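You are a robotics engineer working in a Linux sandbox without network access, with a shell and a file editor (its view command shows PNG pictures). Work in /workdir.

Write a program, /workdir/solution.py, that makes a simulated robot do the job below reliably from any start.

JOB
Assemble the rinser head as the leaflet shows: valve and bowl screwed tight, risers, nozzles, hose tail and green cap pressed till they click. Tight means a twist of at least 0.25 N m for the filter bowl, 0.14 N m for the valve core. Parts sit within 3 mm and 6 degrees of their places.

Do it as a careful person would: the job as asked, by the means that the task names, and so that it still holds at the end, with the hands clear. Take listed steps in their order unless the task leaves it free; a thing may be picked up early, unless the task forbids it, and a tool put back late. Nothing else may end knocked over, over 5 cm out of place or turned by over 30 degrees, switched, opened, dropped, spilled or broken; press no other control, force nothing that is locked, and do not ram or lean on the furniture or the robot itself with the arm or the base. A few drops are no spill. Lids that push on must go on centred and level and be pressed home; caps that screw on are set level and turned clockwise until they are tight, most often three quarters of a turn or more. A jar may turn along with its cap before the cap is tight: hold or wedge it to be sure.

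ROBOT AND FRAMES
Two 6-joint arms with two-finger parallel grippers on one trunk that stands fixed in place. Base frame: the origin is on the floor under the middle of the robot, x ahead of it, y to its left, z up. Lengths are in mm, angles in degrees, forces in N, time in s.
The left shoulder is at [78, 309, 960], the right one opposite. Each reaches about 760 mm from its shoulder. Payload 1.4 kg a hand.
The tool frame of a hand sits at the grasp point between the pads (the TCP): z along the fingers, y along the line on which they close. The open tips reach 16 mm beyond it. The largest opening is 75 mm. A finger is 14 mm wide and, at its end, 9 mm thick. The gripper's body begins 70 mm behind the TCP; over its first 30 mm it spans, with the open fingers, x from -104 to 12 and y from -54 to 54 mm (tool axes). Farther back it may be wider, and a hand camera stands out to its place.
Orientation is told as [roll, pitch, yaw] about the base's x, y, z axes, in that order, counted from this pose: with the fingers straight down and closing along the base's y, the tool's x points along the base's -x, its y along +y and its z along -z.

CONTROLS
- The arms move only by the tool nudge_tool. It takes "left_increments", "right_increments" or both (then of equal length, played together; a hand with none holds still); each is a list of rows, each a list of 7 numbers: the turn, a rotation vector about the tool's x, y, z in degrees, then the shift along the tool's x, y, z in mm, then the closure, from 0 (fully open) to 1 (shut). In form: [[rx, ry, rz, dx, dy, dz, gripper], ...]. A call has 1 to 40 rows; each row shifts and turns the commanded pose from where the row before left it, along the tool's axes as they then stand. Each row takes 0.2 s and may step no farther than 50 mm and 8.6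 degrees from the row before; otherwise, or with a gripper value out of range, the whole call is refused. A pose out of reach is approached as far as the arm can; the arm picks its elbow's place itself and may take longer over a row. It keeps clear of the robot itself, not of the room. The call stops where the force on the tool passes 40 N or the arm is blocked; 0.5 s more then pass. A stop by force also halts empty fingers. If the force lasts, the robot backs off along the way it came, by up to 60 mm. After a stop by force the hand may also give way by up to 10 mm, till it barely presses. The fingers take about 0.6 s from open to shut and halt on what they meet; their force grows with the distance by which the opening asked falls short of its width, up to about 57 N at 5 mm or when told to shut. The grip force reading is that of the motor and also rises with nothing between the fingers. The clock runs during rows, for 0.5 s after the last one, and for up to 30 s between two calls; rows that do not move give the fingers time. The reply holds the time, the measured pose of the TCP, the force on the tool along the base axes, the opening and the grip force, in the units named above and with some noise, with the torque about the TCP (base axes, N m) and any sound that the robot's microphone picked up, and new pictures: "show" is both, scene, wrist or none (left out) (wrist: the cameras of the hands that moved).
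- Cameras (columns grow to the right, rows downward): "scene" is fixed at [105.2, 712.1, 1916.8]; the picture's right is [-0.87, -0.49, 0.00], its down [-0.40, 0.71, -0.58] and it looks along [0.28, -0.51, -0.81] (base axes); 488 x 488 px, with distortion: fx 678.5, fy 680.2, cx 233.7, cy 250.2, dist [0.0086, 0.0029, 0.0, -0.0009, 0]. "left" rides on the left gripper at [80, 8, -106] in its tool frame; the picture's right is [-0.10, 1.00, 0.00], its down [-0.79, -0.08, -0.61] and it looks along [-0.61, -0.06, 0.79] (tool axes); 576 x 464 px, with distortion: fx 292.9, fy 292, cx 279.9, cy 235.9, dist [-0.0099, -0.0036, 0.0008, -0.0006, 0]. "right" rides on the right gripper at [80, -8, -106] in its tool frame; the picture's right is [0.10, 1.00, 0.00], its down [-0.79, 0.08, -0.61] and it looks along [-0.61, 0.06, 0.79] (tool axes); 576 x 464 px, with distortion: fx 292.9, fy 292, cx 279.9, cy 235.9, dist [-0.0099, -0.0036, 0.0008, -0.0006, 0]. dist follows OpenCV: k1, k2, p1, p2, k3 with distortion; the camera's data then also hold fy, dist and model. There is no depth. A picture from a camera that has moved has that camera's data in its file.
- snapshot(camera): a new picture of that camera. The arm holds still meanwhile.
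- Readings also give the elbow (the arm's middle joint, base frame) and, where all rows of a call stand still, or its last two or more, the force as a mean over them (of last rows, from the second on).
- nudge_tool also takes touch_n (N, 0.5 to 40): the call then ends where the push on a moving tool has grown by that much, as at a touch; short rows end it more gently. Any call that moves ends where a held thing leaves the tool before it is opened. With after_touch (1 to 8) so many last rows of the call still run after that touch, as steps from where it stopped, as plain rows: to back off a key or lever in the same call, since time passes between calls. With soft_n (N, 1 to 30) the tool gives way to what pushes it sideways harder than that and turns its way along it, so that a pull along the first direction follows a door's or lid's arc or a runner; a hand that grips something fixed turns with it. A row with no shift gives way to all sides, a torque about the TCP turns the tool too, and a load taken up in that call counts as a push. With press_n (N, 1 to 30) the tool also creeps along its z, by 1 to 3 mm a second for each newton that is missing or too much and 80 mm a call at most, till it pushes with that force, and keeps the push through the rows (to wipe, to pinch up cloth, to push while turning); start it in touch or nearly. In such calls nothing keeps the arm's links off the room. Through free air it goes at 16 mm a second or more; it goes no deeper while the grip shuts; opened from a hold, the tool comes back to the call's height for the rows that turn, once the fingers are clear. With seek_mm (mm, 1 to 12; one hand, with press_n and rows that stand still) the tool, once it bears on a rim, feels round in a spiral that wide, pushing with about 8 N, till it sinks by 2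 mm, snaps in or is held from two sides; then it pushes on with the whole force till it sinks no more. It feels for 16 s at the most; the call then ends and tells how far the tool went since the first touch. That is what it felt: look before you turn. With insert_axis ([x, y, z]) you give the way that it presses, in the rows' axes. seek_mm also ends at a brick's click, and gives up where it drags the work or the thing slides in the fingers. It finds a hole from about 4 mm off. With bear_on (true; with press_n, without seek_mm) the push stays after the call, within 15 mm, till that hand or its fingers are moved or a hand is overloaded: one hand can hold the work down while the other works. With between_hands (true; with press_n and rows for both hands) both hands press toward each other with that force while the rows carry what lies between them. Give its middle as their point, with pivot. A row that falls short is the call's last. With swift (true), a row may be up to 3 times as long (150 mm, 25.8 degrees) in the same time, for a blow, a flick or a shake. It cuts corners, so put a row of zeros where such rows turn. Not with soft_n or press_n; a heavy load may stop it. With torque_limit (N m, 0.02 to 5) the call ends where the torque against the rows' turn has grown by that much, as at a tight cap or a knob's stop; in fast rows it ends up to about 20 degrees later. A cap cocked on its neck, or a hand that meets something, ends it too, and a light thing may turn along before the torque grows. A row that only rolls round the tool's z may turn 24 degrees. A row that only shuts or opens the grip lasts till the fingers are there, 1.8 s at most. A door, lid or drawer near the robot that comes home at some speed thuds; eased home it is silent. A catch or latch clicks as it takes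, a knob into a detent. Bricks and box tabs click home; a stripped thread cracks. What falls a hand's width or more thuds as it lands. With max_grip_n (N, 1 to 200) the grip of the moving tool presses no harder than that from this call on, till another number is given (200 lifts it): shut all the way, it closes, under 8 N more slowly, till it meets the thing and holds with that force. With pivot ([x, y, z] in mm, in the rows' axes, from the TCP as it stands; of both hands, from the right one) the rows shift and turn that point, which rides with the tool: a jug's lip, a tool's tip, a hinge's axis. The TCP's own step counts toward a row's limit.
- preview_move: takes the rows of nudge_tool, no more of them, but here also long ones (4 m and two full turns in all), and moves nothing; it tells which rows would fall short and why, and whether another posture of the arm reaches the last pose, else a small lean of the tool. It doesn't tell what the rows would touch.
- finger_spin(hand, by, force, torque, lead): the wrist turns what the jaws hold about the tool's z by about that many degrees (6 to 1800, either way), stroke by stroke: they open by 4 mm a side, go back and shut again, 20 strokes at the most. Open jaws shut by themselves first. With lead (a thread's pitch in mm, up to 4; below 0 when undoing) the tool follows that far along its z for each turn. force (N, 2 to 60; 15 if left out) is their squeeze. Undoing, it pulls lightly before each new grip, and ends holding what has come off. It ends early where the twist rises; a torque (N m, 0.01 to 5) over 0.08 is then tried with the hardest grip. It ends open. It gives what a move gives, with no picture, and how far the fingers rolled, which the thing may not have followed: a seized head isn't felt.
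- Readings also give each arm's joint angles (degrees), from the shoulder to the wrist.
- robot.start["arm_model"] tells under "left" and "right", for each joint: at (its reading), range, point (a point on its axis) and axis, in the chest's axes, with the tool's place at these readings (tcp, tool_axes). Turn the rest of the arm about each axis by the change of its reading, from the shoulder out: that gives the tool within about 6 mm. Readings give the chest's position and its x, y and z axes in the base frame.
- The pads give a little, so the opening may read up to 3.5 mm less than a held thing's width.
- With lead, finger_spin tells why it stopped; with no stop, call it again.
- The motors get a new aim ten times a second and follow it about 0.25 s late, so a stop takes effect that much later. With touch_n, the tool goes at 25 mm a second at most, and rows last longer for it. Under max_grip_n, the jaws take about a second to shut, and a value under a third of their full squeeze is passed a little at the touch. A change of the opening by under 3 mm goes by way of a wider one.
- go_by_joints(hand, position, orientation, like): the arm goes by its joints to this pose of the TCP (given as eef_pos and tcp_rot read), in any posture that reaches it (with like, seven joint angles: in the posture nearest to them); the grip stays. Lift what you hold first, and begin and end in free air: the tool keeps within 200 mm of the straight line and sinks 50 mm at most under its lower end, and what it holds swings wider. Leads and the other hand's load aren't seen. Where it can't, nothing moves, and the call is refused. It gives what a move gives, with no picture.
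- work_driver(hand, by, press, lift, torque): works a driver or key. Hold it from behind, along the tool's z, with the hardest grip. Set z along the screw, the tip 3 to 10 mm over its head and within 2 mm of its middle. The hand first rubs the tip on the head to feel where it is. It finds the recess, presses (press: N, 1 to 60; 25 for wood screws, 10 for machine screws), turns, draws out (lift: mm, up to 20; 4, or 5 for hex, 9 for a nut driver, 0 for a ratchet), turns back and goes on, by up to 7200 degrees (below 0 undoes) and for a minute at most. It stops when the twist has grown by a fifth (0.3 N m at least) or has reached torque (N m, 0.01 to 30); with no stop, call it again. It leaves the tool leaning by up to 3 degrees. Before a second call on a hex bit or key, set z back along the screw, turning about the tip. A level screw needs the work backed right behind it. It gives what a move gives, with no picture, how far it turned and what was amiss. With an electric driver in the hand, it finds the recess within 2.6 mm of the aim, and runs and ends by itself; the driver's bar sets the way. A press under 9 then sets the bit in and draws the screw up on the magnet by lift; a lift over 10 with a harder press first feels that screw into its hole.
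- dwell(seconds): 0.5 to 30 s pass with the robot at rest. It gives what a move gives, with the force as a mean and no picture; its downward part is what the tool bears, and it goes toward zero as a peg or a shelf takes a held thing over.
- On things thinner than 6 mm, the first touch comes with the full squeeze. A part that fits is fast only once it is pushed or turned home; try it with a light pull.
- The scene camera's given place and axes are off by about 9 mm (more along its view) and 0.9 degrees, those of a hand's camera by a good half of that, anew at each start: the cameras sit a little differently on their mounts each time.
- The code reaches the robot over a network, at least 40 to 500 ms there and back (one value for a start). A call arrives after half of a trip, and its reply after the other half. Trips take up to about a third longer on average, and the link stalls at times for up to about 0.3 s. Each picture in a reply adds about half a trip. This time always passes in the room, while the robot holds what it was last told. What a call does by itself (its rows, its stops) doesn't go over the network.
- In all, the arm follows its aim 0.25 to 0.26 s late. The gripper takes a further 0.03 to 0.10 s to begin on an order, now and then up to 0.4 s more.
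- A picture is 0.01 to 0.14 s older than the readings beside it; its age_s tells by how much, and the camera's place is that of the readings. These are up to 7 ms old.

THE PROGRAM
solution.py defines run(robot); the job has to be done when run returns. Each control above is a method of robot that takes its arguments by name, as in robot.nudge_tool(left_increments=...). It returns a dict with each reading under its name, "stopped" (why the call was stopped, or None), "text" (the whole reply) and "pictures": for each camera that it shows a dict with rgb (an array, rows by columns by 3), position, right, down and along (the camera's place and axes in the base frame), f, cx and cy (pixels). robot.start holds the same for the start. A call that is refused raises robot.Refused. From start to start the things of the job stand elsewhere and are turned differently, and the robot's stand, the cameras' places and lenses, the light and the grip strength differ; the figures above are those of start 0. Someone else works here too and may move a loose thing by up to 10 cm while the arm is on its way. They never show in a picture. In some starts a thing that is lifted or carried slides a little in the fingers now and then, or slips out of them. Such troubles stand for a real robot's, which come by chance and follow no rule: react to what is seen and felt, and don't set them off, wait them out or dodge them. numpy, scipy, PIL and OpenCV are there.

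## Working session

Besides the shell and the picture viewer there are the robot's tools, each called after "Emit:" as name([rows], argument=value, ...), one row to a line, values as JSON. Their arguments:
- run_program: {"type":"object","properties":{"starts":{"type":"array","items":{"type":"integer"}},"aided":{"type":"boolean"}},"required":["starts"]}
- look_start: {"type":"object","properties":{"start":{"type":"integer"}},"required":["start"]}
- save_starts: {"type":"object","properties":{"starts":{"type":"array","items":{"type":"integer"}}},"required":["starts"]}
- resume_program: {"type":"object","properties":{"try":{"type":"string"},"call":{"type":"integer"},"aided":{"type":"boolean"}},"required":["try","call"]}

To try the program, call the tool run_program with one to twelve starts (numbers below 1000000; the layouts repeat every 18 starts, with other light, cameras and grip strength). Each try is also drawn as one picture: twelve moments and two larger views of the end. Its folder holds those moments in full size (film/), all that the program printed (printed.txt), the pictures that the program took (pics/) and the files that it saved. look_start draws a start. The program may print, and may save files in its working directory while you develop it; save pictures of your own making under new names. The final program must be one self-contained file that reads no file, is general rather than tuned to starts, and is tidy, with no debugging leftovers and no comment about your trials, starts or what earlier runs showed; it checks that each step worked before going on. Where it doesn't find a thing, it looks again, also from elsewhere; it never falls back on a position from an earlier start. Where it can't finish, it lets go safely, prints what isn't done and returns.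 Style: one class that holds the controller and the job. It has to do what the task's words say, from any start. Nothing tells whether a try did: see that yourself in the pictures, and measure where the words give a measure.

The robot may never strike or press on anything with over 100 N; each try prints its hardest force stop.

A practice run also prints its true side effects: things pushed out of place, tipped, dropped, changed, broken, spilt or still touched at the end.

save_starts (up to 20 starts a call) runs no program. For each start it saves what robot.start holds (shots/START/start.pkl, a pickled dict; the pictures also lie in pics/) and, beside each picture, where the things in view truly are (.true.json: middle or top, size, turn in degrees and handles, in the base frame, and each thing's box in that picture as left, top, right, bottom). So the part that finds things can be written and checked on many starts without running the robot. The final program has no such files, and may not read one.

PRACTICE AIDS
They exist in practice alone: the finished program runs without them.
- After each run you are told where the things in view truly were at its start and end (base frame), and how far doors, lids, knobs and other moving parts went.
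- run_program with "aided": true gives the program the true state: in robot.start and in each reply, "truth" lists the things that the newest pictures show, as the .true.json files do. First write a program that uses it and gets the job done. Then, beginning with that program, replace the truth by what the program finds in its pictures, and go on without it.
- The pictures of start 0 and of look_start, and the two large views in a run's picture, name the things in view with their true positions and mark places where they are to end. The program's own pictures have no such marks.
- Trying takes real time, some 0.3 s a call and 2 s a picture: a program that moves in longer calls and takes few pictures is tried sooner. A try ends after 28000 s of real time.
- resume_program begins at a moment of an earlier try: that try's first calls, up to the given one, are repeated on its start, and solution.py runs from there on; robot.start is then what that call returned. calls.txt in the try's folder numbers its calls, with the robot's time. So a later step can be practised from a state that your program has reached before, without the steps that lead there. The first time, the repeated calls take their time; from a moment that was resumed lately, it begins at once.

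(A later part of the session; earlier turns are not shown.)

```bash
cd /workdir; cat src/h_job.py
```

```text
    # ------------------------------------------------------------ keeping track of things

    def take_bearings(self, view, kinds=LANDMARKS):
        """Corrects where a hand is thought to be by the nearest landmark that shows well in its view."""
        doubt = 2 * sum(self.eye_doubt(view)) + np.diag([2, 2, 1, 0.02, 0.02, 0.02])
        known = [self.landmarks[kind] for kind in kinds if kind in self.landmarks]
        for thing in sorted(known, key=lambda thing: norm(thing.pose[:3, 3] - self.tool(view.hand)[:3, 3])):
            fit = self.sight(SHAPES[thing.kind], view, thing.pose, doubt, (8, 4, 3, 2, 1.5, 1.5), self.parts)
            change = thing.pose @ inv(fit.pose)
            tip = self.tool(view.hand)[:3, 3]
            if fit.matched > 45 and fit.quality > 0.5 and norm(apply(change, tip) - tip) < 10:
                self.fix[view.hand], view.eye = change @ self.fix[view.hand], change @ view.eye
                return True
        return False

    def face_manifold(self, view):
        """Takes bearings from the manifold, which has to be found again if it does not show where it was."""
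        if not self.take_bearings(view, ["manifold"]):
            self.landmarks["manifold"].lost = True
            raise Setback("the manifold is not where it was")

    def views_of(self, point, distance):
        """Yields views of a point from ever other sides, with an empty hand where one can get there."""
        relief, taken = self.relief(self.held.values()), []
        options = []
        for hand, swing, lean in itertools.product(HANDS, range(-90, 91, 30), range(-15, 46, 15)):
            pose = tool_pose(point, heading(point - SHOULDER[hand]) + swing, lean) @ shift(z=-distance)
            margin = joint_margin(self.motors_for(hand, pose))
            if margin > 3 and room_on(relief, pose[None], hand_at(FULL_GAP), HAND[:, 3])[0] > 25:
                cost = abs(lean) / 15 + abs(swing) / 90 + 10 / margin + 9 * bool(self.held[hand])
                options.append((cost + norm(self.tool(hand)[:3, 3] - point) / 250, hand, pose))
        for _, hand, pose in sorted(options, key=lambda option: option[0]):
            if all(angle_between(pose[:3, 0], other[:3, 0]) > 55 for other in taken):
                taken.append(pose)
                self.gap[hand] = self.gap[hand] if self.held[hand] else FULL_GAP
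                self.travel(hand, pose)
                view = self.picture(hand)
                self.take_bearings(view)
                yield view

    def look_for(self, kind, near=None):
        """Looks for one more part of a kind, round a point or else all over the bench; returns whether it is found."""
        spots = [np.array([x, y, TABLE]) for y in (-330, -110, 110, 330) for x in (420, 580)]
        for spot in spots if near is None else [np.r_[near[:2], TABLE]]:
            views = []
            for view in itertools.islice(self.views_of(spot, 190), 3):
                views.append(view)
                found = self.search(kind, views, 1, spot, 170) if len(views) > 1 else []
                if found:
                    self.parts += found
                    return True
        return False

    def forget(self, part):
        self.parts = [other for other in self.parts if other is not part]

    def find_manifold(self):
        """Finds the manifold again after it has been moved."""
        manifold = self.landmarks["manifold"]
        for view in self.views_of(manifold.pose[:3, 3], 210):
            fits = [fit_shape(SHAPES["manifold"], [view], lambda x, pose=pose: pose @ planar(x[0], x[1], x[2], x[3]),
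                              [10, 10, 2, 4], (14, 7, 4, 3, 2, 1.5), self.parts)
                    for pose in [manifold.pose, *search_flat("manifold", view)]]
            best = max(fits, key=lambda fit: fit.matched)
            if best.matched > 100 and best.quality > 0.55:
                manifold.pose = shift(z=TABLE - best.pose[2, 3]) @ best.pose
                for part in self.fitted():
                    part.pose = manifold.pose @ frame(part.seat)
                return
        raise Missing("the manifold is nowhere to be seen")

    def notice_gaps(self, view):
        """Marks as lost the loose parts that the view should show and does not."""
        places = np.array([shift(dx, dy) for dx in range(-8, 9, 4) for dy in range(-8, 9, 4)])
        for part in self.loose():
            if norm(middle_of(part) - view.eye[:3, 3]) < 320:
                net, area = colour_match(part.kind, places @ part.pose, [view], self.things([part]))
                part.lost = part.lost or (area > 150 and net.max() < -0.55 * area)

    def track(self, part, view):
        """Fits a loose part anew to a close view; returns how far it has shifted, or None if it lies otherwise."""
        middle, least = middle_of(part), LEAST_SCORE.get(part.kind, 0.9) - 0.25
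        screens = self.screens_near(middle, SIZE[part.kind], [part])
        resting = abs(self.rested(part.kind, part.pose)[2, 3] - part.pose[2, 3]) < 1.5
        same = self.refined(part.kind, part.pose, [view], screens, 0 if resting else 1)
        other = self.identify(part.kind, [view], np.r_[middle[:2], self.floor_under(middle)], [part])
        best = other if other and other.score > max(same.score + 0.25, least) else same
        if best.score < least:
            part.lost = True
            return None
        change, part.pose = best.pose @ inv(part.pose), best.pose
        return change if best is same and norm(apply(change, middle) - middle) < 8 else None

    def see_in_hand(self, view):
        """Measures how the held part sits between the fingers, where it may have slid or swivelled."""
        part, tool = self.held[view.hand], view.eye @ inv(self.mount(view.hand))
        views = [whole(view)]

        def fitted(guess, doubt):
            fit = fit_shape(SHAPES[part.kind], views, lambda x: tool @ twist(x) @ guess, doubt, (3, 3, 2, 1.5, 1.5))
            moved = untwist(inv(tool) @ fit.pose @ inv(part.gripped))
            fit.worth = rated(part.kind, fit, views).score - 0.025 * norm(moved[:3]) - 0.016 * norm(moved[3:])
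            fit.worth += 0.5 * jet_shown(fit.pose, views) if part.kind == "nozzle" else 0
            return fit

        steps = np.array([(dx, 0, dz) for dx in np.arange(-12, 12.1, 1.2) for dz in np.arange(-14, 14.1, 1.4)])
        swivels, slides = np.arange(-42, 43, 6), np.array([frame(step) for step in steps])
        guesses = np.array([slides @ turn(Y * swivel) @ part.gripped for swivel in swivels])
        match = match_map(part.kind, tool @ guesses, views) - 0.01 * norm(steps, axis=1)
        same, steady = fitted(part.gripped, [1.5, 0.6, 1, 1, 1, 1]), len(swivels) // 2
        fits = [fitted(guesses[row, match[row].argmax()], [2, 0.6, 2, 1, 1 if row == steady else 3, 1])
                for row in {steady, *np.argsort(0.003 * np.abs(swivels) - match.max(1))[:3]}]
        best = max([same, *fits], key=lambda fit: fit.worth + 0.05 * (fit is same))
        part.pose, part.in_hand = best.pose, inv(tool) @ best.pose
        if best.worth > same.worth + 0.25:
            part.gripped = part.in_hand
        return best

    def see_seat(self, view, step):
        """The frame of the manifold as what carries the step's seat has it, which may stand a little askew."""
        hosts = [part for part in self.fitted() if abs(part.seat[2] + HEIGHT[part.kind] - step.mouth) < 3]
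        shape = [Record(**{**vars(solid), "middle": solid.middle + part.seat})
                 for part in hosts for solid in SHAPES[part.kind]]
        manifold = self.landmarks["manifold"].pose
        if not shape:
            return manifold
        fit = fit_shape(shape, [view], lambda x: manifold @ frame(step.place) @ planar(*x) @ frame(-step.place),
                        [1.5, 1.5, 0.5, 0.7], (5, 3, 2, 1.5), [p for p in self.things(hosts) if p.kind != "board"])
        return fit.pose if fit.matched > 25 and fit.quality > 0.4 else manifold

    def see_fitted(self, part, view):
        """The height over its seat at which a fitted part shows, or None if it does not show there."""
        manifold, views = self.landmarks["manifold"].pose, [whole(view)]
        screens = self.screens_near(middle_of(part), 30, [part])
        poses = np.array([manifold @ frame(part.seat + Z * rise) for rise in np.arange(-8, 12.1, 0.5)])
        pose = poses[match_map(part.kind, [poses], views, screens).argmax()]
        fit = fit_shape(SHAPES[part.kind], views, lambda x: pose @ frame(x), [0.5, 0.5, 3], (3, 2, 1.5), screens)
        shown = rated(part.kind, fit, views, screens).score > LEAST_SCORE.get(part.kind, 0.9) - 0.35
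        return (inv(manifold) @ fit.pose)[2, 3] - part.seat[2] if shown else None

    def inspect(self, part):
        """The height over its seat at which a fitted part shows from one of several sides, or None."""
        rises = (self.see_fitted(part, view) for view in itertools.islice(self.views_of(middle_of(part), 110), 3))
        return next((rise for rise in rises if rise is not None), None)

    # ------------------------------------------------------------ picking up and putting down

    def way_back(self, tool):
        """The way back from a tool pose along which the camera keeps the part in sight, per mm of height."""
        return tool[:3, 2] / tool[2, 2] if tool[2, 0] > 0.1 and tool[2, 2] < -0.5 else Z

    def opening(self, part, tool, width):
        """The widest useful opening of the fingers round a part that keeps them clear of other things."""
        relief = self.relief([part])
        gaps = np.minimum(width + 2 * np.array([10, 8, 6, LEAST_SPARE]), FULL_GAP)
        rooms = np.array([room_on(relief, tool[None], hand_at(gap + 3), HAND[:, 3])[0] for gap in gaps])
        return gaps[np.argmax(rooms >= min(rooms.max(), 4) - 0.5)]

    def grip(self, hand, part, width):
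        """Shuts the fingers on a part and makes sure that they have it."""
        opening, self.gap[hand] = self.gap[hand], 0.0
        self.drive(hand, [self.ease(hand)] * 2)
        if not -6 < self.reading[hand + "_finger_gap"] - width < 3.5:
            self.set_gap(hand, opening)
            raise Setback(f"the fingers missed the {part.kind}")
        self.held[hand], part.width = part, width
        part.in_hand = inv(self.tool(hand)) @ part.pose

    def pick(self, move):
        """Looks at a part from just above, and lifts it if it still lies as the move has it."""
        hand, part, way = move.hand, move.part, self.way_back(move.pick)
        self.gap[hand] = min(move.grasp.width + 30, FULL_GAP)
        self.travel(hand, frame(way * 55) @ move.pick)
        view = self.picture(hand)
        sure = self.take_bearings(view)
        change = self.track(part, view)
        if sure:
            self.notice_gaps(view)
        if change is None or any(other.lost for other in self.parts):
            return False
        goal = change @ move.pick
        self.gap[hand] = self.opening(part, goal, move.grasp.width)
        self.approach(hand, goal, way, (30, 22, 12, 5))
        self.arrive(hand, goal, np.array(GRASP_LEEWAY.get(part.kind, (2.2, 2.5, 3.5))))
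        self.grip(hand, part, move.grasp.width)
        part.in_hand = part.gripped = centred(inv(self.tool(hand)) @ goal @ inv(move.grasp.pose), move.grasp)
        self.follow(hand, self.sweep(hand, [self.posture[hand], self.raised(hand, goal, 35)], 12))
        self.see_in_hand(self.picture(hand))
        return True

    def best_hold(self, hand, poses, fitting=False):
        """Which of these poses the held part can best be brought to as it sits in the fingers, or None."""
        part = self.held[hand]
        grasp = Record(pose=inv(part.in_hand), width=part.width, fits=True)
        cost = self.hold_costs(hand, [grasp], poses, self.relief([part]), fitting, leeway=2.5)[0][0]
        return poses[cost.argmin()] if np.isfinite(cost.min()) else None

    def put(self, hand, place=None):
        """Sets the held part down: at the place if it still can be, else wherever there is room."""
        part = self.held[hand]

        def choices():
            if place is not None:
                yield spins_of(part.kind, place)
            relief = self.relief([part])
            for stance in (np.eye(4), turn(Y * 90))[:1 if part.kind in ("bar", "seal") else 2]:
                yield from (spins_of(part.kind, pose) for pose in self.free_places(part.kind, stance, relief))
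            yield from (turns_of(part.kind, pose) for pose in self.free_places(part.kind, part.pose, relief))

        place = next((pose for pose in (self.best_hold(hand, poses) for poses in choices()) if pose is not None), None)
        if place is None:
            raise Setback(f"there is no place to put the {part.kind} down")
        self.travel(hand, shift(z=30) @ place @ inv(part.in_hand))
        view = self.picture(hand)
        self.see_in_hand(view)
        self.take_bearings(view)
        goal = place @ inv(part.in_hand)
        self.approach(hand, goal, Z, (20, 12, 5))
        self.lower(hand, part.in_hand[:3, 3], 14)
        self.push(hand, part.in_hand[:3, 3], (1, 0), 1)
        part.pose = frame((self.tool(hand) @ part.in_hand - place)[:3, 3] * [1, 1, 0]) @ place
        self.release(hand)

    def release(self, hand):
        """Opens the fingers and draws them back from the part."""
        part, self.held[hand] = self.held[hand], None
        self.set_gap(hand, self.opening(part, self.tool(hand), part.width))
        self.draw_back(hand)

    def draw_back(self, hand):
        tool = self.tool(hand)
        stations = [self.raised(hand, frame(self.way_back(tool) * rise) @ tool, 0) for rise in (0, 20, 55)]
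        self.follow(hand, self.sweep(hand, stations, 12))

    # ------------------------------------------------------------ fitting

    def line_up(self, hand, step):
        """Brings the held part just over its seat; returns the tool's pose with the part's foot at the mouth."""
        part, manifold = self.held[hand], self.landmarks["manifold"].pose
        pose = self.best_hold(hand, self.seat_poses(step, manifold), True)
        if pose is None:
            raise Setback(f"the {part.kind} sits awry in the fingers")
        mouth = shift(*step.place[:2], step.mouth) @ frame(axes=(inv(manifold) @ pose)[:3, :3])
        above = max(heights_on(self.relief([part]), pose[:3, 3])[0] - TABLE - step.mouth, 0)
        self.travel(hand, manifold @ shift(z=above + 24) @ mouth @ inv(part.in_hand))
        for last in (False, True):
            view = self.picture(hand)
            self.see_in_hand(view)
            self.face_manifold(view)
            part.pose = self.tool(hand) @ part.in_hand
            goal = self.see_seat(view, step) @ mouth @ inv(part.in_hand)
            if not last:
                self.approach(hand, goal, Z, (above + 15, above + 9, 9)[:2 + (above > 3)])
        return goal

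    def dip(self, hand, goal, heights):
        """Lifts the held part and lowers it from one height over a pose to another, always in the same way.
< truncated lines 258-264 >
... top, bottom = (level + height * steering[:, 2] for height in heights)
        aside = np.eye(6)[4] * np.copysign(1.0, steering[4, 2])
        rise = heights[0] - (apply(self.pose_at(hand, self.posture[hand]), foot) - apply(goal, foot))[2]
        lifted, high = self.posture[hand] + max(rise, 0) * steering[:, 2], top + 6 * steering[:, 2]
        self.follow(hand, [lifted, high + aside, high + aside, (high + top + aside) / 2,
                           *np.linspace(top, bottom, int(np.ptp(heights) / 1.5) + 2)])

    def try_seat(self, hand, step, goal, enough):
        """Lowers the held part at a pose, after rehearsing that in the air; returns whether it has sunk in enough."""
        foot, clicks = self.held[hand].in_hand[:3, 3], max(self.clicks, len(self.clicking()))
        mouth, depth = apply(goal, foot), step.mouth - step.place[2] - step.slack

        def sunk():
            return mouth[2] - apply(self.tool(hand), foot)[2]

        def clicked():
            return step.manner == "click" and self.clicks > clicks

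        for height, share in ((8, 0.9), (6, 0.6), (6, 0.4), (6, 0.35)):
            self.dip(hand, goal, (height + 4, height))
            miss = self.learn(hand, foot, mouth + Z * height, share)
            if norm(miss * [1, 1, 0.3]) < 1.1 and height < 8:
                break
        self.dip(hand, goal, (6, 0))
        self.lower(hand, foot, depth + (0 if step.slack else 7))
        if clicked() or sunk() > max(enough + 1, 7 * (step.kind in STIFF_FITS)):
            return True
        self.press(hand, foot, mouth, step.brace, 17 if step.kind in STIFF_FITS else 8, clicks + 1)
        if clicked() or sunk() > enough:
            return True
        self.push(hand, foot, (3, 0), 1)
        self.follow(hand, [self.posture[hand] + rise * self.steering(hand, foot, self.posture[hand])[:, 2]
                           for rise in np.arange(3, max(sunk(), 0) + 13, 3)])
        return False

    def enter(self, hand, step):
        """Lowers the held part into its seat; where it lands on the rim, it is lifted and tried a little aside.

        The bowl sinks by little, but the cartridge guides it and the turning finds its thread: less is asked of it.
        """
        depth, clicks = step.mouth - step.place[2] - step.slack, None
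        for count, spot in enumerate(likely_misses(self.tool(hand)[:3, 0])):
            if count % 2 == 0 or clicks != self.clicks:
                goal, clicks = self.line_up(hand, step), self.clicks
            enough = 2.4 - 1.2 * count if step.kind == "bowl" else max(0.62 * depth, 6 * (step.kind in STIFF_FITS))
            if self.try_seat(hand, step, frame(spot) @ goal, enough):
                return frame(spot) @ goal
        raise Setback(f"the {step.kind} does not find its way in")

    def press(self, hand, point, line, brace, most, clicks):
        """Pushes down ever harder along the upright line through a place, till so many clicks have taken.

        It ends pushing lightly, since a pull undoes them.
        """
        force = 3

        def slant():
            aside = brace * self.landmarks["manifold"].pose[:3, 0]
            aside = aside + 0.5 * (line - apply(self.tool(hand), point)) * [1, 1, 0] / (force + 3)
            return aside * min(1, 0.45 / max(norm(aside), 0.01))

        while force < most - 1:
            stop, force = self.push(hand, point, (force, force + 2.5), 2, slant()), force + 2.5
            if stop or self.clicks >= clicks:
                break
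        self.push(hand, point, (min(force, 12), 4), 2, slant())

    def fit(self, hand, step):
        """Takes the held part to its seat, clicks it home if it is that sort, and looks whether it sits there."""
        part, foot = self.held[hand], self.held[hand].in_hand[:3, 3]
        line = apply(self.enter(hand, step), foot)
        part.step, part.seat, part.turned, part.tight = step, step.place.copy(), 0.0, False
        part.pose = self.landmarks["manifold"].pose @ frame(part.seat)
        if step.kind == "bar" or self.clicks < len(self.clicking()) and step.kind not in STIFF_FITS:
            self.press(hand, foot, line, step.brace, 15, len(self.clicking()))
        elif step.kind not in STIFF_FITS:
            self.push(hand, foot, (4, 3), 1)
        self.release(hand)
        view = self.picture(hand)
        self.take_bearings(view, ["manifold"])
        clicked = step.manner == "click" and self.clicks >= len(self.clicking())
        if self.see_fitted(part, view) is None and not clicked and self.inspect(part) is None:
            part.step, part.seat, part.lost = None, None, True
            raise Setback(f"the {part.kind} did not stay in its seat")

    def clicking(self):
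        """The fitted parts that have to click, the newest first."""
        parts = [part for part in self.fitted() if part.step.manner == "click"]
        return sorted(parts, key=lambda part: [step is part.step for step in LEAFLET].index(True), reverse=True)

    def poke(self, part, most):
        """Presses a fitted part home with the fingertips, by way of the bar if that covers it."""
        top, gap = part.seat + Z * HEIGHT[part.kind], POKE_GAP.get(part.kind, 0.0)
        for bar in (other for other in self.fitted() if other.kind == "bar" and part.kind == "riser"):
            top, gap = bar.seat + [np.copysign(50, top[0]), 0, HEIGHT["bar"]], 0.0
        top, relief, ways = apply(self.landmarks["manifold"].pose, top), self.relief(), []
        for hand, swing, lean in itertools.product(HANDS, range(-105, 106, 15), range(-20, 46, 5)):
            tip = np.array([np.clip(-lean / 3, -4, 4), 0, 14.5])
            tool = tool_pose(top, heading(top - SHOULDER[hand]) + swing, lean) @ frame(-tip)
            margin = joint_margin(self.motors_for(hand, np.array([tool, shift(z=40) @ tool]))).min()
            if margin > 1:
                room = room_on(relief, (shift(z=4) @ tool)[None], hand_at(gap)[8:], HAND[8:, 3])[0]
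                ways.append(((lean / 12) ** 2 + abs(swing) / 60 + 12 / margin + max(5 - room, 0) ** 2, hand, tool, tip))
        if not ways:
            raise Setback(f"no finger reaches the {part.kind}")
        _, hand, tool, tip = min(ways, key=lambda way: way[0])
        self.gap[hand] = 40.0
        self.travel(hand, shift(z=45) @ tool)
        self.face_manifold(self.picture(hand))
        self.gap[hand] = gap
        self.approach(hand, tool, Z, (28, 20, 13, 9), tip)
        self.lower(hand, tip, 20)
        if abs(apply(self.tool(hand), tip)[2] - top[2] - 2) < 7:
            self.press(hand, tip, top, part.step.brace, most, len(self.clicking()))
        self.push(hand, tip, (3, 0), 1)
        self.follow(hand, self.sweep(hand, [self.posture[hand], self.raised(hand, tool, 45)], 12))

    def secure(self):
        """Presses the parts that click, one after another, till all their clicks have taken."""
        parts = self.clicking()
        suspects = parts[:1] + sorted(parts[1:], key=lambda part: part.kind != "riser")
        for most, part in itertools.product((19, 29), suspects):
            if self.clicks < len(parts):
                self.poke(part, most)
        return self.clicks >= len(parts)

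    # ------------------------------------------------------------ screwing

    def stroke_for(self, part):
        """The hand and its tool poses for the longest easy clockwise stroke on a fitted part."""
        relief, ways = self.relief([part]), []
        grasps = [grasp for grasp in GRASPS[part.kind]
                  if grasp.fits and grasp.pose[2, 2] < -0.6 and apply(grasp.pose, 16 * Z)[2] > 16.5]
        poses = np.array([part.pose @ turn(-Z * spin) for spin in range(0, 360, STROKE_STEP)])
        for hand in HANDS:
            costs, tools = self.hold_costs(hand, grasps, poses, relief)
            for grasp, cost, row in zip(grasps, costs, tools):
                order = np.roll(np.arange(len(cost)), -cost.argmax())
                for easy, run in itertools.groupby(order, lambda k, cost=cost: cost[k] < 9):
                    run = list(run)
                    if easy and len(run) > 5:
                        ways.append((cost[run].mean() + grasp.cost + 300 / len(run), hand, grasp, row[run]))
        if not ways:
            raise Setback(f"no grasp can turn the {part.kind}")
        return min(ways, key=lambda way: way[0])[1:]

    def twist_on(self, hand, part):
        """The twist with which the held part resists a clockwise turn."""
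        lever = (self.tool(hand)[:3, 3] - part.pose[:3, 3]) / 1000
        return (self.reading[hand + "_wrist_torque"] + np.cross(lever, self.reading[hand + "_ft_force"]))[2]

    def stroke(self, hand, tools, strains):
        """Turns the held part through the tool poses, ever more warily; returns whether it is tight.

        It is when the twist is well over what is needed, or stays over it while the fingers slip. A push from above
        keeps the manifold from turning along.
        """
        part, path = self.held[hand], self.motors_for(hand, tools)
        foot, needed = part.in_hand[:3, 3], part.step.twist_needed
        loads = np.array([self.load(hand, foot, -SCREW_PUSH * Z, q) for q in path])
        self.follow(hand, path[[0, 0]], np.outer((0.5, 1), loads[0]))
        at, tight = 0, False
        while at < len(path) - 1 and not tight:
            degrees = STROKE_STEP if strains else 12 if part.turned > 0.7 * THREAD_TURN else 32
            ahead = slice(at + 1, min(at + 1 + degrees // STROKE_STEP, len(path)))
            if self.follow(hand, path[ahead], loads[ahead]):
                raise Setback(f"the {hand} hand met something")
            part.turned, at = part.turned + STROKE_STEP * (ahead.stop - ahead.start), ahead.stop - 1
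            strain = self.twist_on(hand, part)
            if strain > 0.17:
                strains.append(strain)
            elif at > 4:
                strains.clear()
            tight = strain > 1.4 * needed + 0.18 or sum(past > needed + 0.1 for past in strains) > 7
        return tight

    def tighten(self, part):
        """Screws a part down stroke by stroke till it is tight."""
        hand, grasp, tools = self.stroke_for(part)
        way, strains, manifold = self.way_back(tools[0]), [], self.landmarks["manifold"]
        self.gap[hand] = opening = self.opening(part, tools[0], grasp.width)
        self.travel(hand, frame(way * 55) @ tools[0])
        self.face_manifold(self.picture(hand))
        self.approach(hand, tools[0], way, (30, 20, 10, 4))
        start = part.seat[2]
        while part.turned < 1.8 * THREAD_TURN:
            lowered = shift(z=part.seat[2] - start) @ tools
            self.arrive(hand, lowered[0], np.array([2.5, 2.5, 2.5]))
            self.grip(hand, part, grasp.width)
            tight, bias = self.stroke(hand, lowered, strains), self.bias[hand]
            part.seat = part.step.place - Z * THREAD_DEPTH * (1 if tight else min(part.turned / THREAD_TURN, 1))
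            part.pose = manifold.pose @ frame(part.seat)
            self.push(hand, part.in_hand[:3, 3], (SCREW_PUSH / 2, 0), 2)
            if tight:
                self.release(hand)
                if part.turned < THREAD_TURN / 2:
                    raise Setback(f"the {part.kind} jams before it is home")
                part.tight = True
                self.face_manifold(self.picture(hand))
                return
            self.held[hand], self.bias[hand] = None, bias
            self.set_gap(hand, opening)
            self.follow(hand, self.motors_for(hand, lowered[::4][::-1]))
            self.restate_aim(hand)
        self.draw_back(hand)
        part.step, part.seat = None, None
        raise Setback(f"the {part.kind} does not take its thread")

    # ------------------------------------------------------------ the job

    def tidy_up(self):
        """Empties the hands, and finds again whatever is not where it was thought to be."""
        for hand in HANDS:
            part = self.held[hand]
            if part and part.seat is not None:
                self.release(hand)
            elif part:
                self.put(hand)
        if self.landmarks["manifold"].lost:
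            self.find_manifold()
            self.landmarks["manifold"].lost = False
        for part in [part for part in self.parts if part.lost]:
            self.forget(part)
            self.look_for(part.kind, middle_of(part))

    def advance(self, step):
        """Does the next thing that a step of the leaflet needs; returns whether the step is done."""
        self.tidy_up()
        part = next((part for part in self.fitted() if part.step is step), None)
        if part:
            if step.manner == "screw" and not part.tight:
                self.tighten(part)
            self.secure()
            return True
        if not any(part.kind == step.kind for part in self.loose()) and not self.look_for(step.kind):
            raise Missing(f"a {step.kind} is nowhere to be seen")
        move = self.next_move(step)
        if self.pick(move):
            if move.final:
                self.fit(move.hand, step)
            else:
                self.put(move.hand, move.place)
        return False

    def carry_out(self, step):
        troubles = [Setback("it takes too many moves")]
        for _ in range(20):
            try:
                if self.advance(step):
                    return
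            except Setback as setback:
                troubles.append(setback)
                if sum(isinstance(trouble, Missing) for trouble in troubles) > 1:
                    break
        raise troubles[-1]

    def take_stock(self):
        """Looks over the bench and finds the manifold and the parts."""
        views = self.survey()
        if "manifold" not in self.landmarks:
            raise Missing("the manifold is nowhere to be seen")
        for kind, count in PARTS.items():
            self.parts += self.search(kind, views, count)

    def finish(self):
        """Lets go of whatever is held, and takes both hands clear."""
        for hand in HANDS:
            try:
                if self.held[hand]:
                    (self.put if self.held[hand].seat is None else self.release)(hand)
                self.travel(hand, PARK[hand])
            except Setback as setback:
                print(f"The {hand} hand is not clear: {setback}.")

    def work(self):
        """Does the job, and tells how far it got."""
        steps = list(LEAFLET)
        try:
            self.take_stock()
            while steps:
                self.carry_out(steps[0])
                steps.pop(0)
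        except Setback as setback:
            print(f"Stopped: {setback}. Not fitted: {', '.join(step.kind for step in steps)}.")
        self.finish()
        if self.clicks < len(self.clicking()):
            print(f"Only {self.clicks} of {len(self.clicking())} parts were heard to click.")
        elif not steps:
            print("The rinser head is assembled.")


def run(robot):
    RinserAssembly(robot).work()
```

```bash
cd /workdir; cat src/a_geometry.py src/c_grasps.py src/g_plan.py
```

```text
import itertools
import re
from types import SimpleNamespace as Record

import cv2
import numpy as np
from scipy.optimize import least_squares
from scipy.spatial.transform import Rotation

# ---------------------------------------------------------------- frames (4 x 4, mm and degrees)

X, Y, Z = np.eye(3)
HANDS = ("left", "right")
FINGERS_DOWN = np.diag([-1.0, 1.0, -1.0])
inv = np.linalg.inv
norm = np.linalg.norm


def unit(v):
    v = np.asarray(v, float)
    return v / np.maximum(norm(v, axis=-1, keepdims=True), 1e-9)


def frame(place=(0, 0, 0), axes=np.eye(3)):
    pose = np.eye(4)
    pose[:3, :3], pose[:3, 3] = axes, place
    return pose


def turn(vector):
    return frame(axes=cv2.Rodrigues(np.radians(np.array(vector, float)))[0])


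def shift(x=0.0, y=0.0, z=0.0):
    return frame((x, y, z))


def twist(step):
    """The frame shifted by step[:3] and turned by the rotation vector step[3:]."""
    return frame(step[:3]) @ turn(step[3:])


def untwist(pose):
    return np.r_[pose[:3, 3], Rotation.from_matrix(pose[:3, :3]).as_rotvec(degrees=True)]


def planar(x, y, z, yaw):
    return shift(x, y, z) @ turn(Z * yaw)


def apply(pose, points):
    return np.asarray(points, float) @ pose[:3, :3].T + pose[:3, 3]


def heading(v):
    return np.degrees(np.arctan2(v[1], v[0]))


def angle_between(a, b):
    return np.degrees(np.arccos(np.clip(unit(a) @ unit(b), -1, 1)))


def ring(count):
    a = np.arange(count) * 2 * np.pi / count
    return np.c_[np.cos(a), np.sin(a), np.zeros(count)]


# ---------------------------------------------------------------- the arms

SIDE = {"left": -1, "right": 1}
SHOULDER = {hand: np.array([60.0, -300.0 * SIDE[hand], 960.0]) for hand in HANDS}
UPPER_ARM, FOREARM, ELBOW_STEP, WRIST_LINK, SHOULDER_STEP = 264.0, 245.0, 60.0, 74.0, 20.0
WRIST_TO_TCP = np.array([44.4, 0.0, 166.2])
JOINT_LOW = np.array([-148.0, -88, 30, -88, 2, -118])
JOINT_HIGH = np.array([173.0, 118, 175, 88, 178, 118])
JOINT_LAG = np.array([0.25, 0.75, 0.55, 0.37, 0.43, 0.4])  # how far friction keeps a joint from its aim
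CREEP_SHARE = np.array([1, 1, 0.6, 0.6, 0.95, 1])  # how much of that is made up for at first, in small moves
BACKLASH = np.array([0.16, 0.06, 0.02, 0.01, 0.03, 0.05])
USUAL_BIAS = np.array([0, -0.2, 0, 0, 0, 0])
STIFFNESS = np.array([80, 80, 80, 10, 10, 10]) * 1000 * np.radians(1) ** 2  # N mm of work per square degree
JOINT_PLAY = np.array([0.1, 0.1, 0.05, 0.1, 0.18, 0.1])  # what is left unknown of a joint's angle


def forward(hand, q):
    side = SIDE[hand]
    pitch = np.radians(np.cumsum(q[1:4]))
    sin, cos = np.sin(pitch), np.cos(pitch)
    out = SHOULDER_STEP + UPPER_ARM * sin[0] + FOREARM * sin[1] - ELBOW_STEP * cos[1] + WRIST_LINK * sin[2]
    up = UPPER_ARM * cos[0] + FOREARM * cos[1] + ELBOW_STEP * sin[1] + WRIST_LINK * cos[2]
    wrist = planar(*SHOULDER[hand], side * q[0]) @ shift(out, 0, up) @ turn(Y * sum(q[1:4]))
    return wrist @ turn(X * side * (q[4] - 90)) @ turn(Z * side * q[5]) @ frame(WRIST_TO_TCP)


def inverse(hand, pose):
    """Joint angles for one pose or a stack of poses; NaN where out of reach."""
    side, axes = SIDE[hand], pose[..., :3, :3]
    wrist = pose[..., :3, 3] - SHOULDER[hand] - axes @ WRIST_TO_TCP
    swing = np.arctan2(wrist[..., 1], wrist[..., 0])
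    sin, cos = np.sin(swing)[..., None], np.cos(swing)[..., None]
    ahead = cos * axes[..., 0, :] + sin * axes[..., 1, :]
    aside = cos * axes[..., 1, :] - sin * axes[..., 0, :]
    pitch = np.arctan2(ahead[..., 2], axes[..., 2, 2]) % (2 * np.pi)
    out = np.hypot(wrist[..., 0], wrist[..., 1]) - SHOULDER_STEP - WRIST_LINK * np.sin(pitch)
    up = wrist[..., 2] - WRIST_LINK * np.cos(pitch)
    lower = np.hypot(FOREARM, ELBOW_STEP)
    stretch = (out ** 2 + up ** 2 - UPPER_ARM ** 2 - lower ** 2) / (2 * UPPER_ARM * lower)
    bend = np.arccos(np.where(np.abs(stretch) <= 1, stretch, np.nan))
    shoulder = np.arctan2(out, up) - np.arctan2(lower * np.sin(bend), UPPER_ARM + lower * np.cos(bend))
    elbow = bend + np.arctan2(ELBOW_STEP, FOREARM)
    yaw = np.pi / 2 - side * np.arcsin(np.clip(aside[..., 2], -1, 1))
    roll = side * np.arctan2(aside[..., 0], aside[..., 1])
    return np.degrees(np.stack([side * swing, shoulder, elbow, pitch - shoulder - elbow, yaw, roll], -1))


def joint_margin(q):
    return np.nan_to_num(np.minimum(q - JOINT_LOW, JOINT_HIGH - q).min(-1), nan=-99.0)


def tool_pose(place, azimuth, lean=0.0, roll=0.0):
    """The fingers point down, their tips leaning toward the azimuth; the camera is behind them at roll 0."""
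    return planar(*place, azimuth) @ turn(-Y * lean) @ frame(axes=FINGERS_DOWN) @ turn(Z * roll)


def slopes_of(function, count, step=0.01):
    """The value of a vector function at zero, and its derivatives there."""
    value = function(np.zeros(count))
    return value, np.stack([function(step * way) - value for way in np.eye(count)], 1) / step


def bent(q, lag):
    """The links' angles for the motors' angles q, which trail their aim by lag: sag under gravity, and backlash."""
    r, sag = np.radians(q), np.zeros(np.shape(q))
    sag[..., 1], sag[..., 2] = 0.59 * np.sin(r[..., 1]) - 0.49, 0.44
    sag[..., 3] = 0.92 * np.sin(r[..., 1:4].sum(-1)) - 0.14 * np.cos(r[..., 5]) - 0.27
    sag[..., 4] = 0.61 * np.cos(r[..., 4]) + 0.17 * np.sin(r[..., 5])
    return q + sag - BACKLASH * np.tanh(2 * np.nan_to_num(lag) / JOINT_LAG)


def true_forward(hand, q, error):
    """The tool's pose for an arm whose error holds six joint offsets and a shift of its base."""
    return frame(error[6:9]) @ forward(hand, q + error[:6])


def error_prior(hand):
    """Information on an arm's error: it turns the tool by degrees, but shifts it by little."""
    q = inverse(hand, tool_pose(SHOULDER[hand] + [320, 0, -40], 0))
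    slopes = slopes_of(lambda error: true_forward(hand, q, error)[:3, 3], 9)[1]
    return slopes.T @ slopes / 2.0 ** 2 + np.diag(np.array([0.7, 0.35, 0.25, 2.8, 2.5, 2.5, 14, 4, 1.2]) ** -2)


# ---------------------------------------------------------------- the hand's shape, and the ways to hold a part

FULL_GAP = 75.0
LEAST_SPARE = 4.0  # between an open finger and the part
PARK = {hand: tool_pose((270, -470 * SIDE[hand], 1000), 0) for hand in HANDS}


def box_points(low, high, step):
    """Points over the faces of a box."""
    spans = [np.linspace(a, b, int(np.ceil((b - a) / step)) + 1) for a, b in zip(low, high)]
    points = np.stack(np.meshgrid(*spans), -1).reshape(-1, 3)
    return points[((points == low) | (points == high)).any(1)]


def hand_points():
    """Points on the shut hand in the tool's frame: x, y, z, the room that each needs, and its finger's side."""
    rows = []
    for z in (16, 9, 1, -8, -18, -30, -43, -57):
        back, thick = np.interp(-z, [-16, 0, 33, 70], [-6, -16, -46, -78]), np.interp(-z, [-16, 14, 52], [6, 10, 22])
        rows += [(x, side * y, z, np.interp(-z, [-16, 0, 30], [0, 1, 4]), side)
                 for x in np.linspace(back, 7, int((7 - back) / 11) + 2) for y in (0, thick) for side in (1, -1)]
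    body = np.vstack([box_points((-104, -56, -100), (12, 56, -70), 15), box_points((66, -20, -124), (94, 20, -92), 16),
                      box_points((12, -12, -150), (70, 12, -110), 24), box_points((-90, -46, -215), (2, 46, -125), 46)])
    return np.vstack([rows, np.c_[body, np.tile([6, 0], (len(body), 1))]])


HAND = hand_points()


def hand_at(gap):
    return HAND[:, :3] + HAND[:, 4:] * Y * gap / 2


# Where a part is pinched: height on its axis, width there, and how much less good than the best place that is.
PINCHES = {"riser": ((46, 16, 0), (32, 16, 1)), "nozzle": ((13.5, 18, 0),), "cartridge": ((45, 30, 0), (30, 30, 1)),
           "bowl": ((46, 48, 0), (32, 48, 1)), "core": ((23, 25, 0),), "cap": ((14, 34, 0),),
           "tail": ((21, 20, 0), (36, 12, 2)), "seal": ((2, 48, 0),)}
GRASP_LEEWAY = {"nozzle": (1.6, 2.2, 1.8), "seal": (2.2, 1.6, 1.5), "cap": (2.2, 2.5, 2), "core": (2, 2.5, 2.2),
                "tail": (1.8, 2.5, 2.2)}  # by how much the tool may miss these small pinches, along its axes


def grasps_of(kind):
    """The ways to hold a part: the tool's pose in the part's frame, the width, a cost, and if it can be fitted so."""
    grasps, body = [], HAND[HAND[:, 2] < -60, :3]

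    def add(pose, width, cost, fits, depths):
        for depth in depths:
            tool = pose @ shift(z=-depth)
            if distance_to(SHAPES[kind], apply(tool, body)).min() > 8:
                grasps.append(Record(pose=tool, width=width, fits=fits, cost=cost + 0.08 * depth + 3 * (depth > 13)))

    if kind == "bar":
        for along, lean in itertools.product(range(-75, 76, 25), range(-30, 51, 10)):
            add(tool_pose((along, 0, 15), 0, lean), 26, abs(along) / 30 + (lean / 35) ** 2, along == 0, (3, 8, 12))
        return grasps
    depths = {"seal": (11, 14), "nozzle": (4, 8, 11, 12.5)}.get(kind, (3, 7, 11))
    for (height, width, cost), lean in itertools.product(PINCHES[kind], np.arange(-180, 180, 7.5)):
        steep = min(abs(lean), 180 - abs(lean)) if kind == "seal" else 0
        add(tool_pose((0, 0, height), 0, lean), width, cost + (steep / 20) ** 2, True, depths)
    if kind not in ("seal", "cap"):
        add(shift(z=HEIGHT[kind] / 2) @ turn(X * 90), HEIGHT[kind], 3, False, (3, 7, 11))
    return grasps


GRASPS = {kind: grasps_of(kind) for kind in PARTS}


def any_pinches(part):
    """Ways to take a part from above just as it lies, good only for moving it."""
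    grasps, middle = [], middle_of(part)
    for azimuth, lean, depth in itertools.product(range(0, 360, 15), range(-30, 46, 15), (7, 11)):
        tool = inv(part.pose) @ tool_pose(middle, azimuth, lean)
        across = apply(inv(tool), CORNERS[part.kind])[:, 1]
        if np.ptp(across) < FULL_GAP - 10:
            grasps.append(Record(pose=tool @ shift(0, (across.min() + across.max()) / 2, -depth), width=np.ptp(across),
                                 fits=False, cost=np.ptp(across) / 5 + 0.08 * depth))
    return grasps


def centred(in_hand, grasp):
    """A part's pose in the tool's frame, once the shutting fingers have centred it and turned it square to them."""
    miss = untwist(in_hand @ grasp.pose)
    return twist(miss * [1, 0, 1, 0, 1, 0]) @ inv(grasp.pose)


def spins_of(kind, pose):
    """The part's pose, turned about its own axis in every way that looks the same."""
    if kind == "bar":
        return np.array([pose, pose @ turn(Z * 180)])
    level = np.degrees(np.arctan2(pose[2, 1], pose[2, 0])) if abs(pose[2, 2]) < 0.99 else -heading(pose[:, 0])
    return np.array([pose @ turn(Z * (level + spin)) for spin in range(0, 360, 10)])


def turns_of(kind, pose):
    """The part's pose, turned about the vertical as far as it keeps to the same patch of floor."""
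    middle = apply(pose, Z * HEIGHT[kind] / 2)
    yaws = range(0, 360, 15 if kind != "bar" and abs(pose[2, 2]) > 0.9 else 180)
    return np.array([frame(middle) @ turn(Z * yaw) @ frame(-middle) @ pose for yaw in yaws])


def seat(kind, at, foot, mouth, manner, slack=0.0, twist_needed=0.0):
    """Where a part goes on the manifold: the heights over the deck of its foot there, and of what it enters.

    The fingers may let go of it by the slack short of that. A push beyond the risers would lever the bar off them, so
    it is braced: slanted toward the bar's middle.
    """
    brace = -0.2 * np.sign(at[0]) * (kind == "nozzle" and abs(at[0]) > abs(RISER_PORTS[0][0]))
    return Record(kind=kind, place=np.array([*at, DECK + foot]), mouth=DECK + mouth, manner=manner, slack=slack,
                  brace=brace, twist_needed=twist_needed)


LEAFLET = (*(seat("riser", port, -12.6, 1.8, "click") for port in RISER_PORTS),
           seat("bar", (0, 46), 35.4, 47.4, "rest"),
           *(seat("nozzle", (x, 46), 53.6, 61.4, "click") for x in sorted(BAR_HOLES, key=abs, reverse=True)),
           seat("seal", NECK, 0, 11, "rest", 5),
           seat("cartridge", NECK, -0.6, 14.4, "rest"),
           seat("bowl", NECK, 7.4, 11, "screw", twist_needed=0.25),
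           seat("core", VALVE_BOSS, -4.6, 6.3, "screw", twist_needed=0.14),
           seat("cap", VALVE_BOSS, 21.9, 31.4, "click"),
           seat("tail", HOSE_PORT, -11.6, 1.8, "click"))
THREAD_DEPTH, THREAD_TURN = 4.0, 1150  # about how far the screwed parts sink, and over how many degrees
STROKE_STEP, SCREW_PUSH = 4, 14
STIFF_FITS = ("nozzle", "cap")  # these have to be pushed from their mouths on
POKE_GAP = {"riser": 8.0, "tail": 4.0}  # the fingertips press on a tube's wall, not into its bore


def likely_misses(ahead, count=12):
    """Offsets at which to try a seat in turn, each the likeliest one left; sight errs most in the way ahead."""
    span = np.arange(-7, 7.1, 0.5)
    spots = np.stack(np.meshgrid(span, span, 0.0), -1).reshape(-1, 3)
    along = spots @ unit(ahead * [1, 1, 0])
    belief = (1 + along ** 2 / 9 + (norm(spots, axis=1) ** 2 - along ** 2) / 5) ** -3
    catches = 0.9 / (1 + (norm(spots[:, None] - spots, axis=-1) / 1.4) ** 5)
    for _ in range(count):
        best = (catches @ belief).argmax()
        belief *= 1 - catches[best]
        yield spots[best]


# Where the left hand's camera looks from at first (x, y, z, azimuth, lean); the right one mirrors it.
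SURVEY = ((330, 430, 1000, 0, 0), (500, 440, 990, 10, 22), (440, 430, 960, -80, -10), (430, 230, 960, -75, -5),
          (500, 170, 990, -20, 25), (340, 150, 1000, -15, 0), (430, 150, 960, 65, 0))

RELIEF_CORNER, RELIEF_CELL, RELIEF_RINGS = np.array([100.0, -700.0]), 2.0, (0, 4, 8, 16)


def heights_on(relief, points):
    """Heights under points, each the greatest within one of the rings; far below where nothing is known."""
    return sample(relief, (points[..., :2] - RELIEF_CORNER) / RELIEF_CELL, cv2.INTER_NEAREST)


def room_on(relief, poses, points, needs):
    """For each pose, by how much points that ride with it clear the relief, beyond what they need."""
    placed = points.astype(np.float32) @ np.swapaxes(poses[:, :3, :3], 1, 2).astype(np.float32) + poses[:, None, :3, 3]
    over = placed[..., 2:] - heights_on(relief, placed)
    return (np.maximum(over, np.float32([-99, 1.5, 5, 10])).min(-1) - needs).min(-1)


def sounds_in(text):
    return [sound.strip() for line in re.findall(r"heard: (.*)", text) for sound in line.split(",")]


class Setback(Exception):
    """A step went otherwise than meant; the job looks again and tries anew."""


class Missing(Setback):
    """A thing was looked for all over and not found."""


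    # ------------------------------------------------------------ planning

    def relief(self, but=()):
        """A height map of the bench with its things and the leaflet's stand, widened by each ring."""
        xs = RELIEF_CORNER[0] + RELIEF_CELL * np.arange(380)
        heights = np.tile(np.clip(TABLE + 2 * (xs - BENCH[1, 0]), TABLE, 1010), (700, 1)).astype(np.float32)
        solids = []
        for thing in self.things(but):
            for solid in (s for s in SHAPES[thing.kind] if s.half[2] > 0):
                points = apply(thing.pose, hull_of(solid))
                solids.append((points[:, 2].max(), (points[:, :2] - RELIEF_CORNER) / RELIEF_CELL))
        for top, cells in sorted(solids, key=lambda solid: solid[0]):
            cv2.fillConvexPoly(heights, cv2.convexHull(np.round(16 * cells).astype(np.int32)), float(top), shift=4)
        sizes = [2 * int(ring_size / RELIEF_CELL) + 1 for ring_size in RELIEF_RINGS]
        return np.dstack([cv2.dilate(heights, cv2.getStructuringElement(cv2.MORPH_ELLIPSE, (n, n))) for n in sizes])

    def hold_costs(self, hand, grasps, poses, relief, fitting=False, leeway=0.0):
        """For each grasp and each pose of a part, how awkward that is for the hand, and the tool's pose."""
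        tools = poses @ np.array([grasp.pose for grasp in grasps])[:, None]
        q = self.motors_for(hand, tools)
        margin = np.minimum(joint_margin(q), joint_margin(self.motors_for(hand, shift(z=30) @ tools)) + 3)
        lean = np.degrees(np.arccos(np.clip(-tools[..., 2, 2], -1, 1)))
        tip = np.degrees(np.arcsin(np.clip(np.abs(tools[..., 2, 1]), 0, 1)))
        cost = (lean / 32) ** 2 + (tip / 12) ** 2 + (np.maximum(18 - margin, 0) / 9) ** 2 + (q[..., 5] / 120) ** 2
        cost += (np.maximum(tools[..., 2, 0], 0) / 0.4) ** 2 + (np.maximum(40 - q[..., 3], 0) / 14) ** 2 * (1 + fitting)
        cost += fitting * ((lean / 14) ** 2 + (lean / 19) ** 4 + (tip / 2) ** 2)
        cost[(margin < 2 - leeway) | (lean > 85) | (tip > 35)] = np.inf
        if fitting:
            cost[[not grasp.fits for grasp in grasps]] = np.inf
        widths, aloft = np.array([grasp.width for grasp in grasps]), HAND[:, 2] < -5
        for width in np.unique(widths):
            for spare in (LEAST_SPARE, 0, 2 * LEAST_SPARE):
                mine, points = np.isfinite(cost) & (widths == width)[:, None], hand_at(min(width + 2 * spare, FULL_GAP))
                if mine.any() and spare == LEAST_SPARE:
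                    room = room_on(relief, tools[mine], points, HAND[:, 3])
                    cost[mine] += np.where(room < -0.5 - leeway, np.inf, (np.maximum(4 - room, 0) / 2.5) ** 2)
                elif mine.any() and spare:
                    room = room_on(relief, tools[mine], points[aloft], HAND[aloft, 3])
                    cost[mine] += (np.clip(10 - room, 0, 12) / 6) ** 2
                elif mine.any():
                    cost[mine] += np.where(room_on(relief, tools[mine], points[~aloft], 0) < -0.5 - leeway, np.inf, 0)
        return cost, tools

    def holds(self, hand, grasps, poses, relief, fitting=False):
        """For each grasp of a part that may have any of these poses, the least cost and the tool's pose for it."""
        cost, tools = self.hold_costs(hand, grasps, poses, relief, fitting)
        best = np.arange(len(cost)), cost.argmin(1)
        return cost[best], tools[best]

    def free_places(self, kind, stance, relief, away_from=None):
        """Poses in which a part could be put down so tilted, within both hands' reach where possible."""
        stance, lying = frame(axes=stance[:3, :3]), stance[2, 2] < 0.9
        grid = np.stack(np.meshgrid(np.arange(350, 600, 8.0), np.arange(-220, 221, 8.0), TABLE), -1).reshape(-1, 3)
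        grid[:, 2] = self.floor_under(grid)
        far = np.max([norm((grid - SHOULDER[hand])[:, :2], axis=1) for hand in HANDS], 0)
        if away_from is not None:
            far += 4 * np.maximum(170 - norm((grid - away_from)[:, :2], axis=1), 0)
        places = []
        if kind == "seal" and "board" in self.landmarks:
            places = [self.rested(kind, self.landmarks["board"].pose @ shift(x, -78)) for x in (-110, -60, 60, 110)]
            places = [pose for pose in places if heights_on(relief, apply(pose, CORNERS[kind]))[:, 2].max() < pose[2, 3] + 1]
        for yaw in range(0, 180, 30) if kind == "bar" else range(0, 360, 45) if lying else (0,):
            axes = turn(Z * yaw) @ stance @ shift(z=-HEIGHT[kind] / 2)
            cover = apply(axes, CORNERS[kind][::3])
            if kind == "bar":
                feet = apply(axes, CORNERS[kind][::3] * [0.4, 1, 1])
            else:
                feet = np.vstack([cover, cover + 7 * unit(cover * [1, 1, 0])])
            flat = np.abs(heights_on(relief, grid[:, None] + feet)[..., 0] - grid[:, 2:]).max(1) < 1
            above = heights_on(relief, grid[:, None] + cover) - grid[:, 2, None, None]
            crowd = heights_on(relief, grid[:, None] + (RADIUS[kind] + 22) * ring(12))[..., -1] - grid[:, 2:]
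            inland = inland_at(self.inland, grid[:, None] + cover).min(1)
            cost = far + 3 * np.clip(crowd, 0, 40).mean(1) + 3 * np.maximum(110 - inland, 0)
            cost[(grid[:, 2] > TABLE + 15) & (kind != "bar")] = np.inf
            cost[~flat | (above[..., 2].max(1) > 1) | (inland < (25 if kind == "bar" else 60))] = np.inf
            for _ in range(1 if lying else 2 if kind == "bar" else 3):
                if np.isfinite(cost.min()):
                    spot = grid[cost.argmin()]
                    places.append(self.rested(kind, frame(spot) @ axes))
                    cost[norm(grid - spot, axis=1) < 60] = np.inf
        return places

    def seat_poses(self, step, manifold):
        """The poses in which a part may be let go of at its seat; a far bar has to come a little askew."""
        pose = manifold @ frame(step.place + Z * step.slack)
        tips = (0, -2, 2, -4, 4, -6, 6) if step.kind == "bar" else (0,)
        return np.concatenate([spins_of(step.kind, pose @ turn(X * tip)) for tip in tips])

    def stop_at(self, grasps, poses, relief, fitting=False):
        """A place in a chain of moves, with each hand's holds there."""
        return Record(pose=poses[0], fitting=fitting, rest=np.inf, move=None,
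                      holds={hand: self.holds(hand, grasps, poses, relief, fitting) for hand in HANDS})

    def link(self, part, grasps, start, goals):
        """Gives a stop the move to one of the goals that leaves the least cost to the end."""
        own = np.array([grasp.cost for grasp in grasps])
        for goal, hand in itertools.product(goals, HANDS):
            cost = own + start.holds[hand][0] + goal.holds[hand][0] + goal.rest + 6
            best = cost.argmin()
            if goal is not start and cost[best] < start.rest:
                start.rest, start.move = cost[best], Record(
                    part=part, hand=hand, grasp=grasps[best], pick=start.holds[hand][1][best], cost=cost[best],
                    place=goal.holds[hand][1][best] @ inv(grasps[best].pose), final=goal.fitting)

    def move_toward(self, part, step, without=()):
        """The first move of the best chain of moves that takes a part to its seat by way of free places, or None."""
        relief, grasps = self.relief([part, *without]), GRASPS[part.kind]
        tips = range(-28, 29, 7) if part.kind == "bar" else (0,)  # the fingers roll a bar square to them as they shut
        rolled = [part.pose @ shift(z=15) @ turn(X * tip) @ shift(z=-15) for tip in tips]
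        source = self.stop_at(grasps, np.concatenate([spins_of(part.kind, pose) for pose in rolled]), relief)
        if np.isinf([source.holds[hand][0] for hand in HANDS]).all():
            return None
        stops = [self.stop_at(grasps, self.seat_poses(step, self.landmarks["manifold"].pose), relief, True)]
        stops[0].rest = 0
        for lying, enough in ((None, 13), (False, 30), (True, np.inf)):
            if lying is not None and not (lying and part.kind in ("bar", "seal")):
                stops += [self.stop_at(grasps, spins_of(part.kind, pose), relief)
                          for pose in self.free_places(part.kind, turn(Y * 90 * lying), relief)]
            for start in [*stops[1:], *stops[1:], source]:
                self.link(part, grasps, start, stops)
            if source.rest < enough:
                break
        return source.move

    def move_aside(self, part, away_from):
        """The best move that takes a part, just as it lies, to a free place far enough from a point, or None."""
        relief, grasps = self.relief([part]), any_pinches(part)
        stops = [self.stop_at(grasps, turns_of(part.kind, pose), relief)
                 for pose in self.free_places(part.kind, part.pose, relief, away_from)]
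        for stop in stops:
            stop.rest = 0
        source = self.stop_at(grasps, part.pose[None], relief)
        self.link(part, grasps, source, stops)
        return source.move

    def next_move(self, step):
        """What to move next for a step of the leaflet: one of its parts, or else what is in the way of one."""
        mine = [part for part in self.loose() if part.kind == step.kind]
        mine.sort(key=lambda part: norm(middle_of(part)[:2] - SHOULDER["right"][:2]) + 300 * (part.pose[2, 2] < 0.9))
        for part in mine:
            move = self.move_toward(part, step)
            if move:
                return move
        for part in mine:
            near = sorted(self.loose(), key=lambda other: norm(middle_of(other) - middle_of(part)))[1:5]
            for group in [*([other] for other in near), near[:2], near]:
                if self.move_toward(part, step, group):
                    moves = (self.move_aside(other, middle_of(part)) for other in group)
                    move = next(filter(None, moves), None)
                    if move:
                        return move
            move = self.move_aside(part, middle_of(part))
            if move:
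                return move
        raise Setback(f"no grasp reaches the {step.kind}")
```

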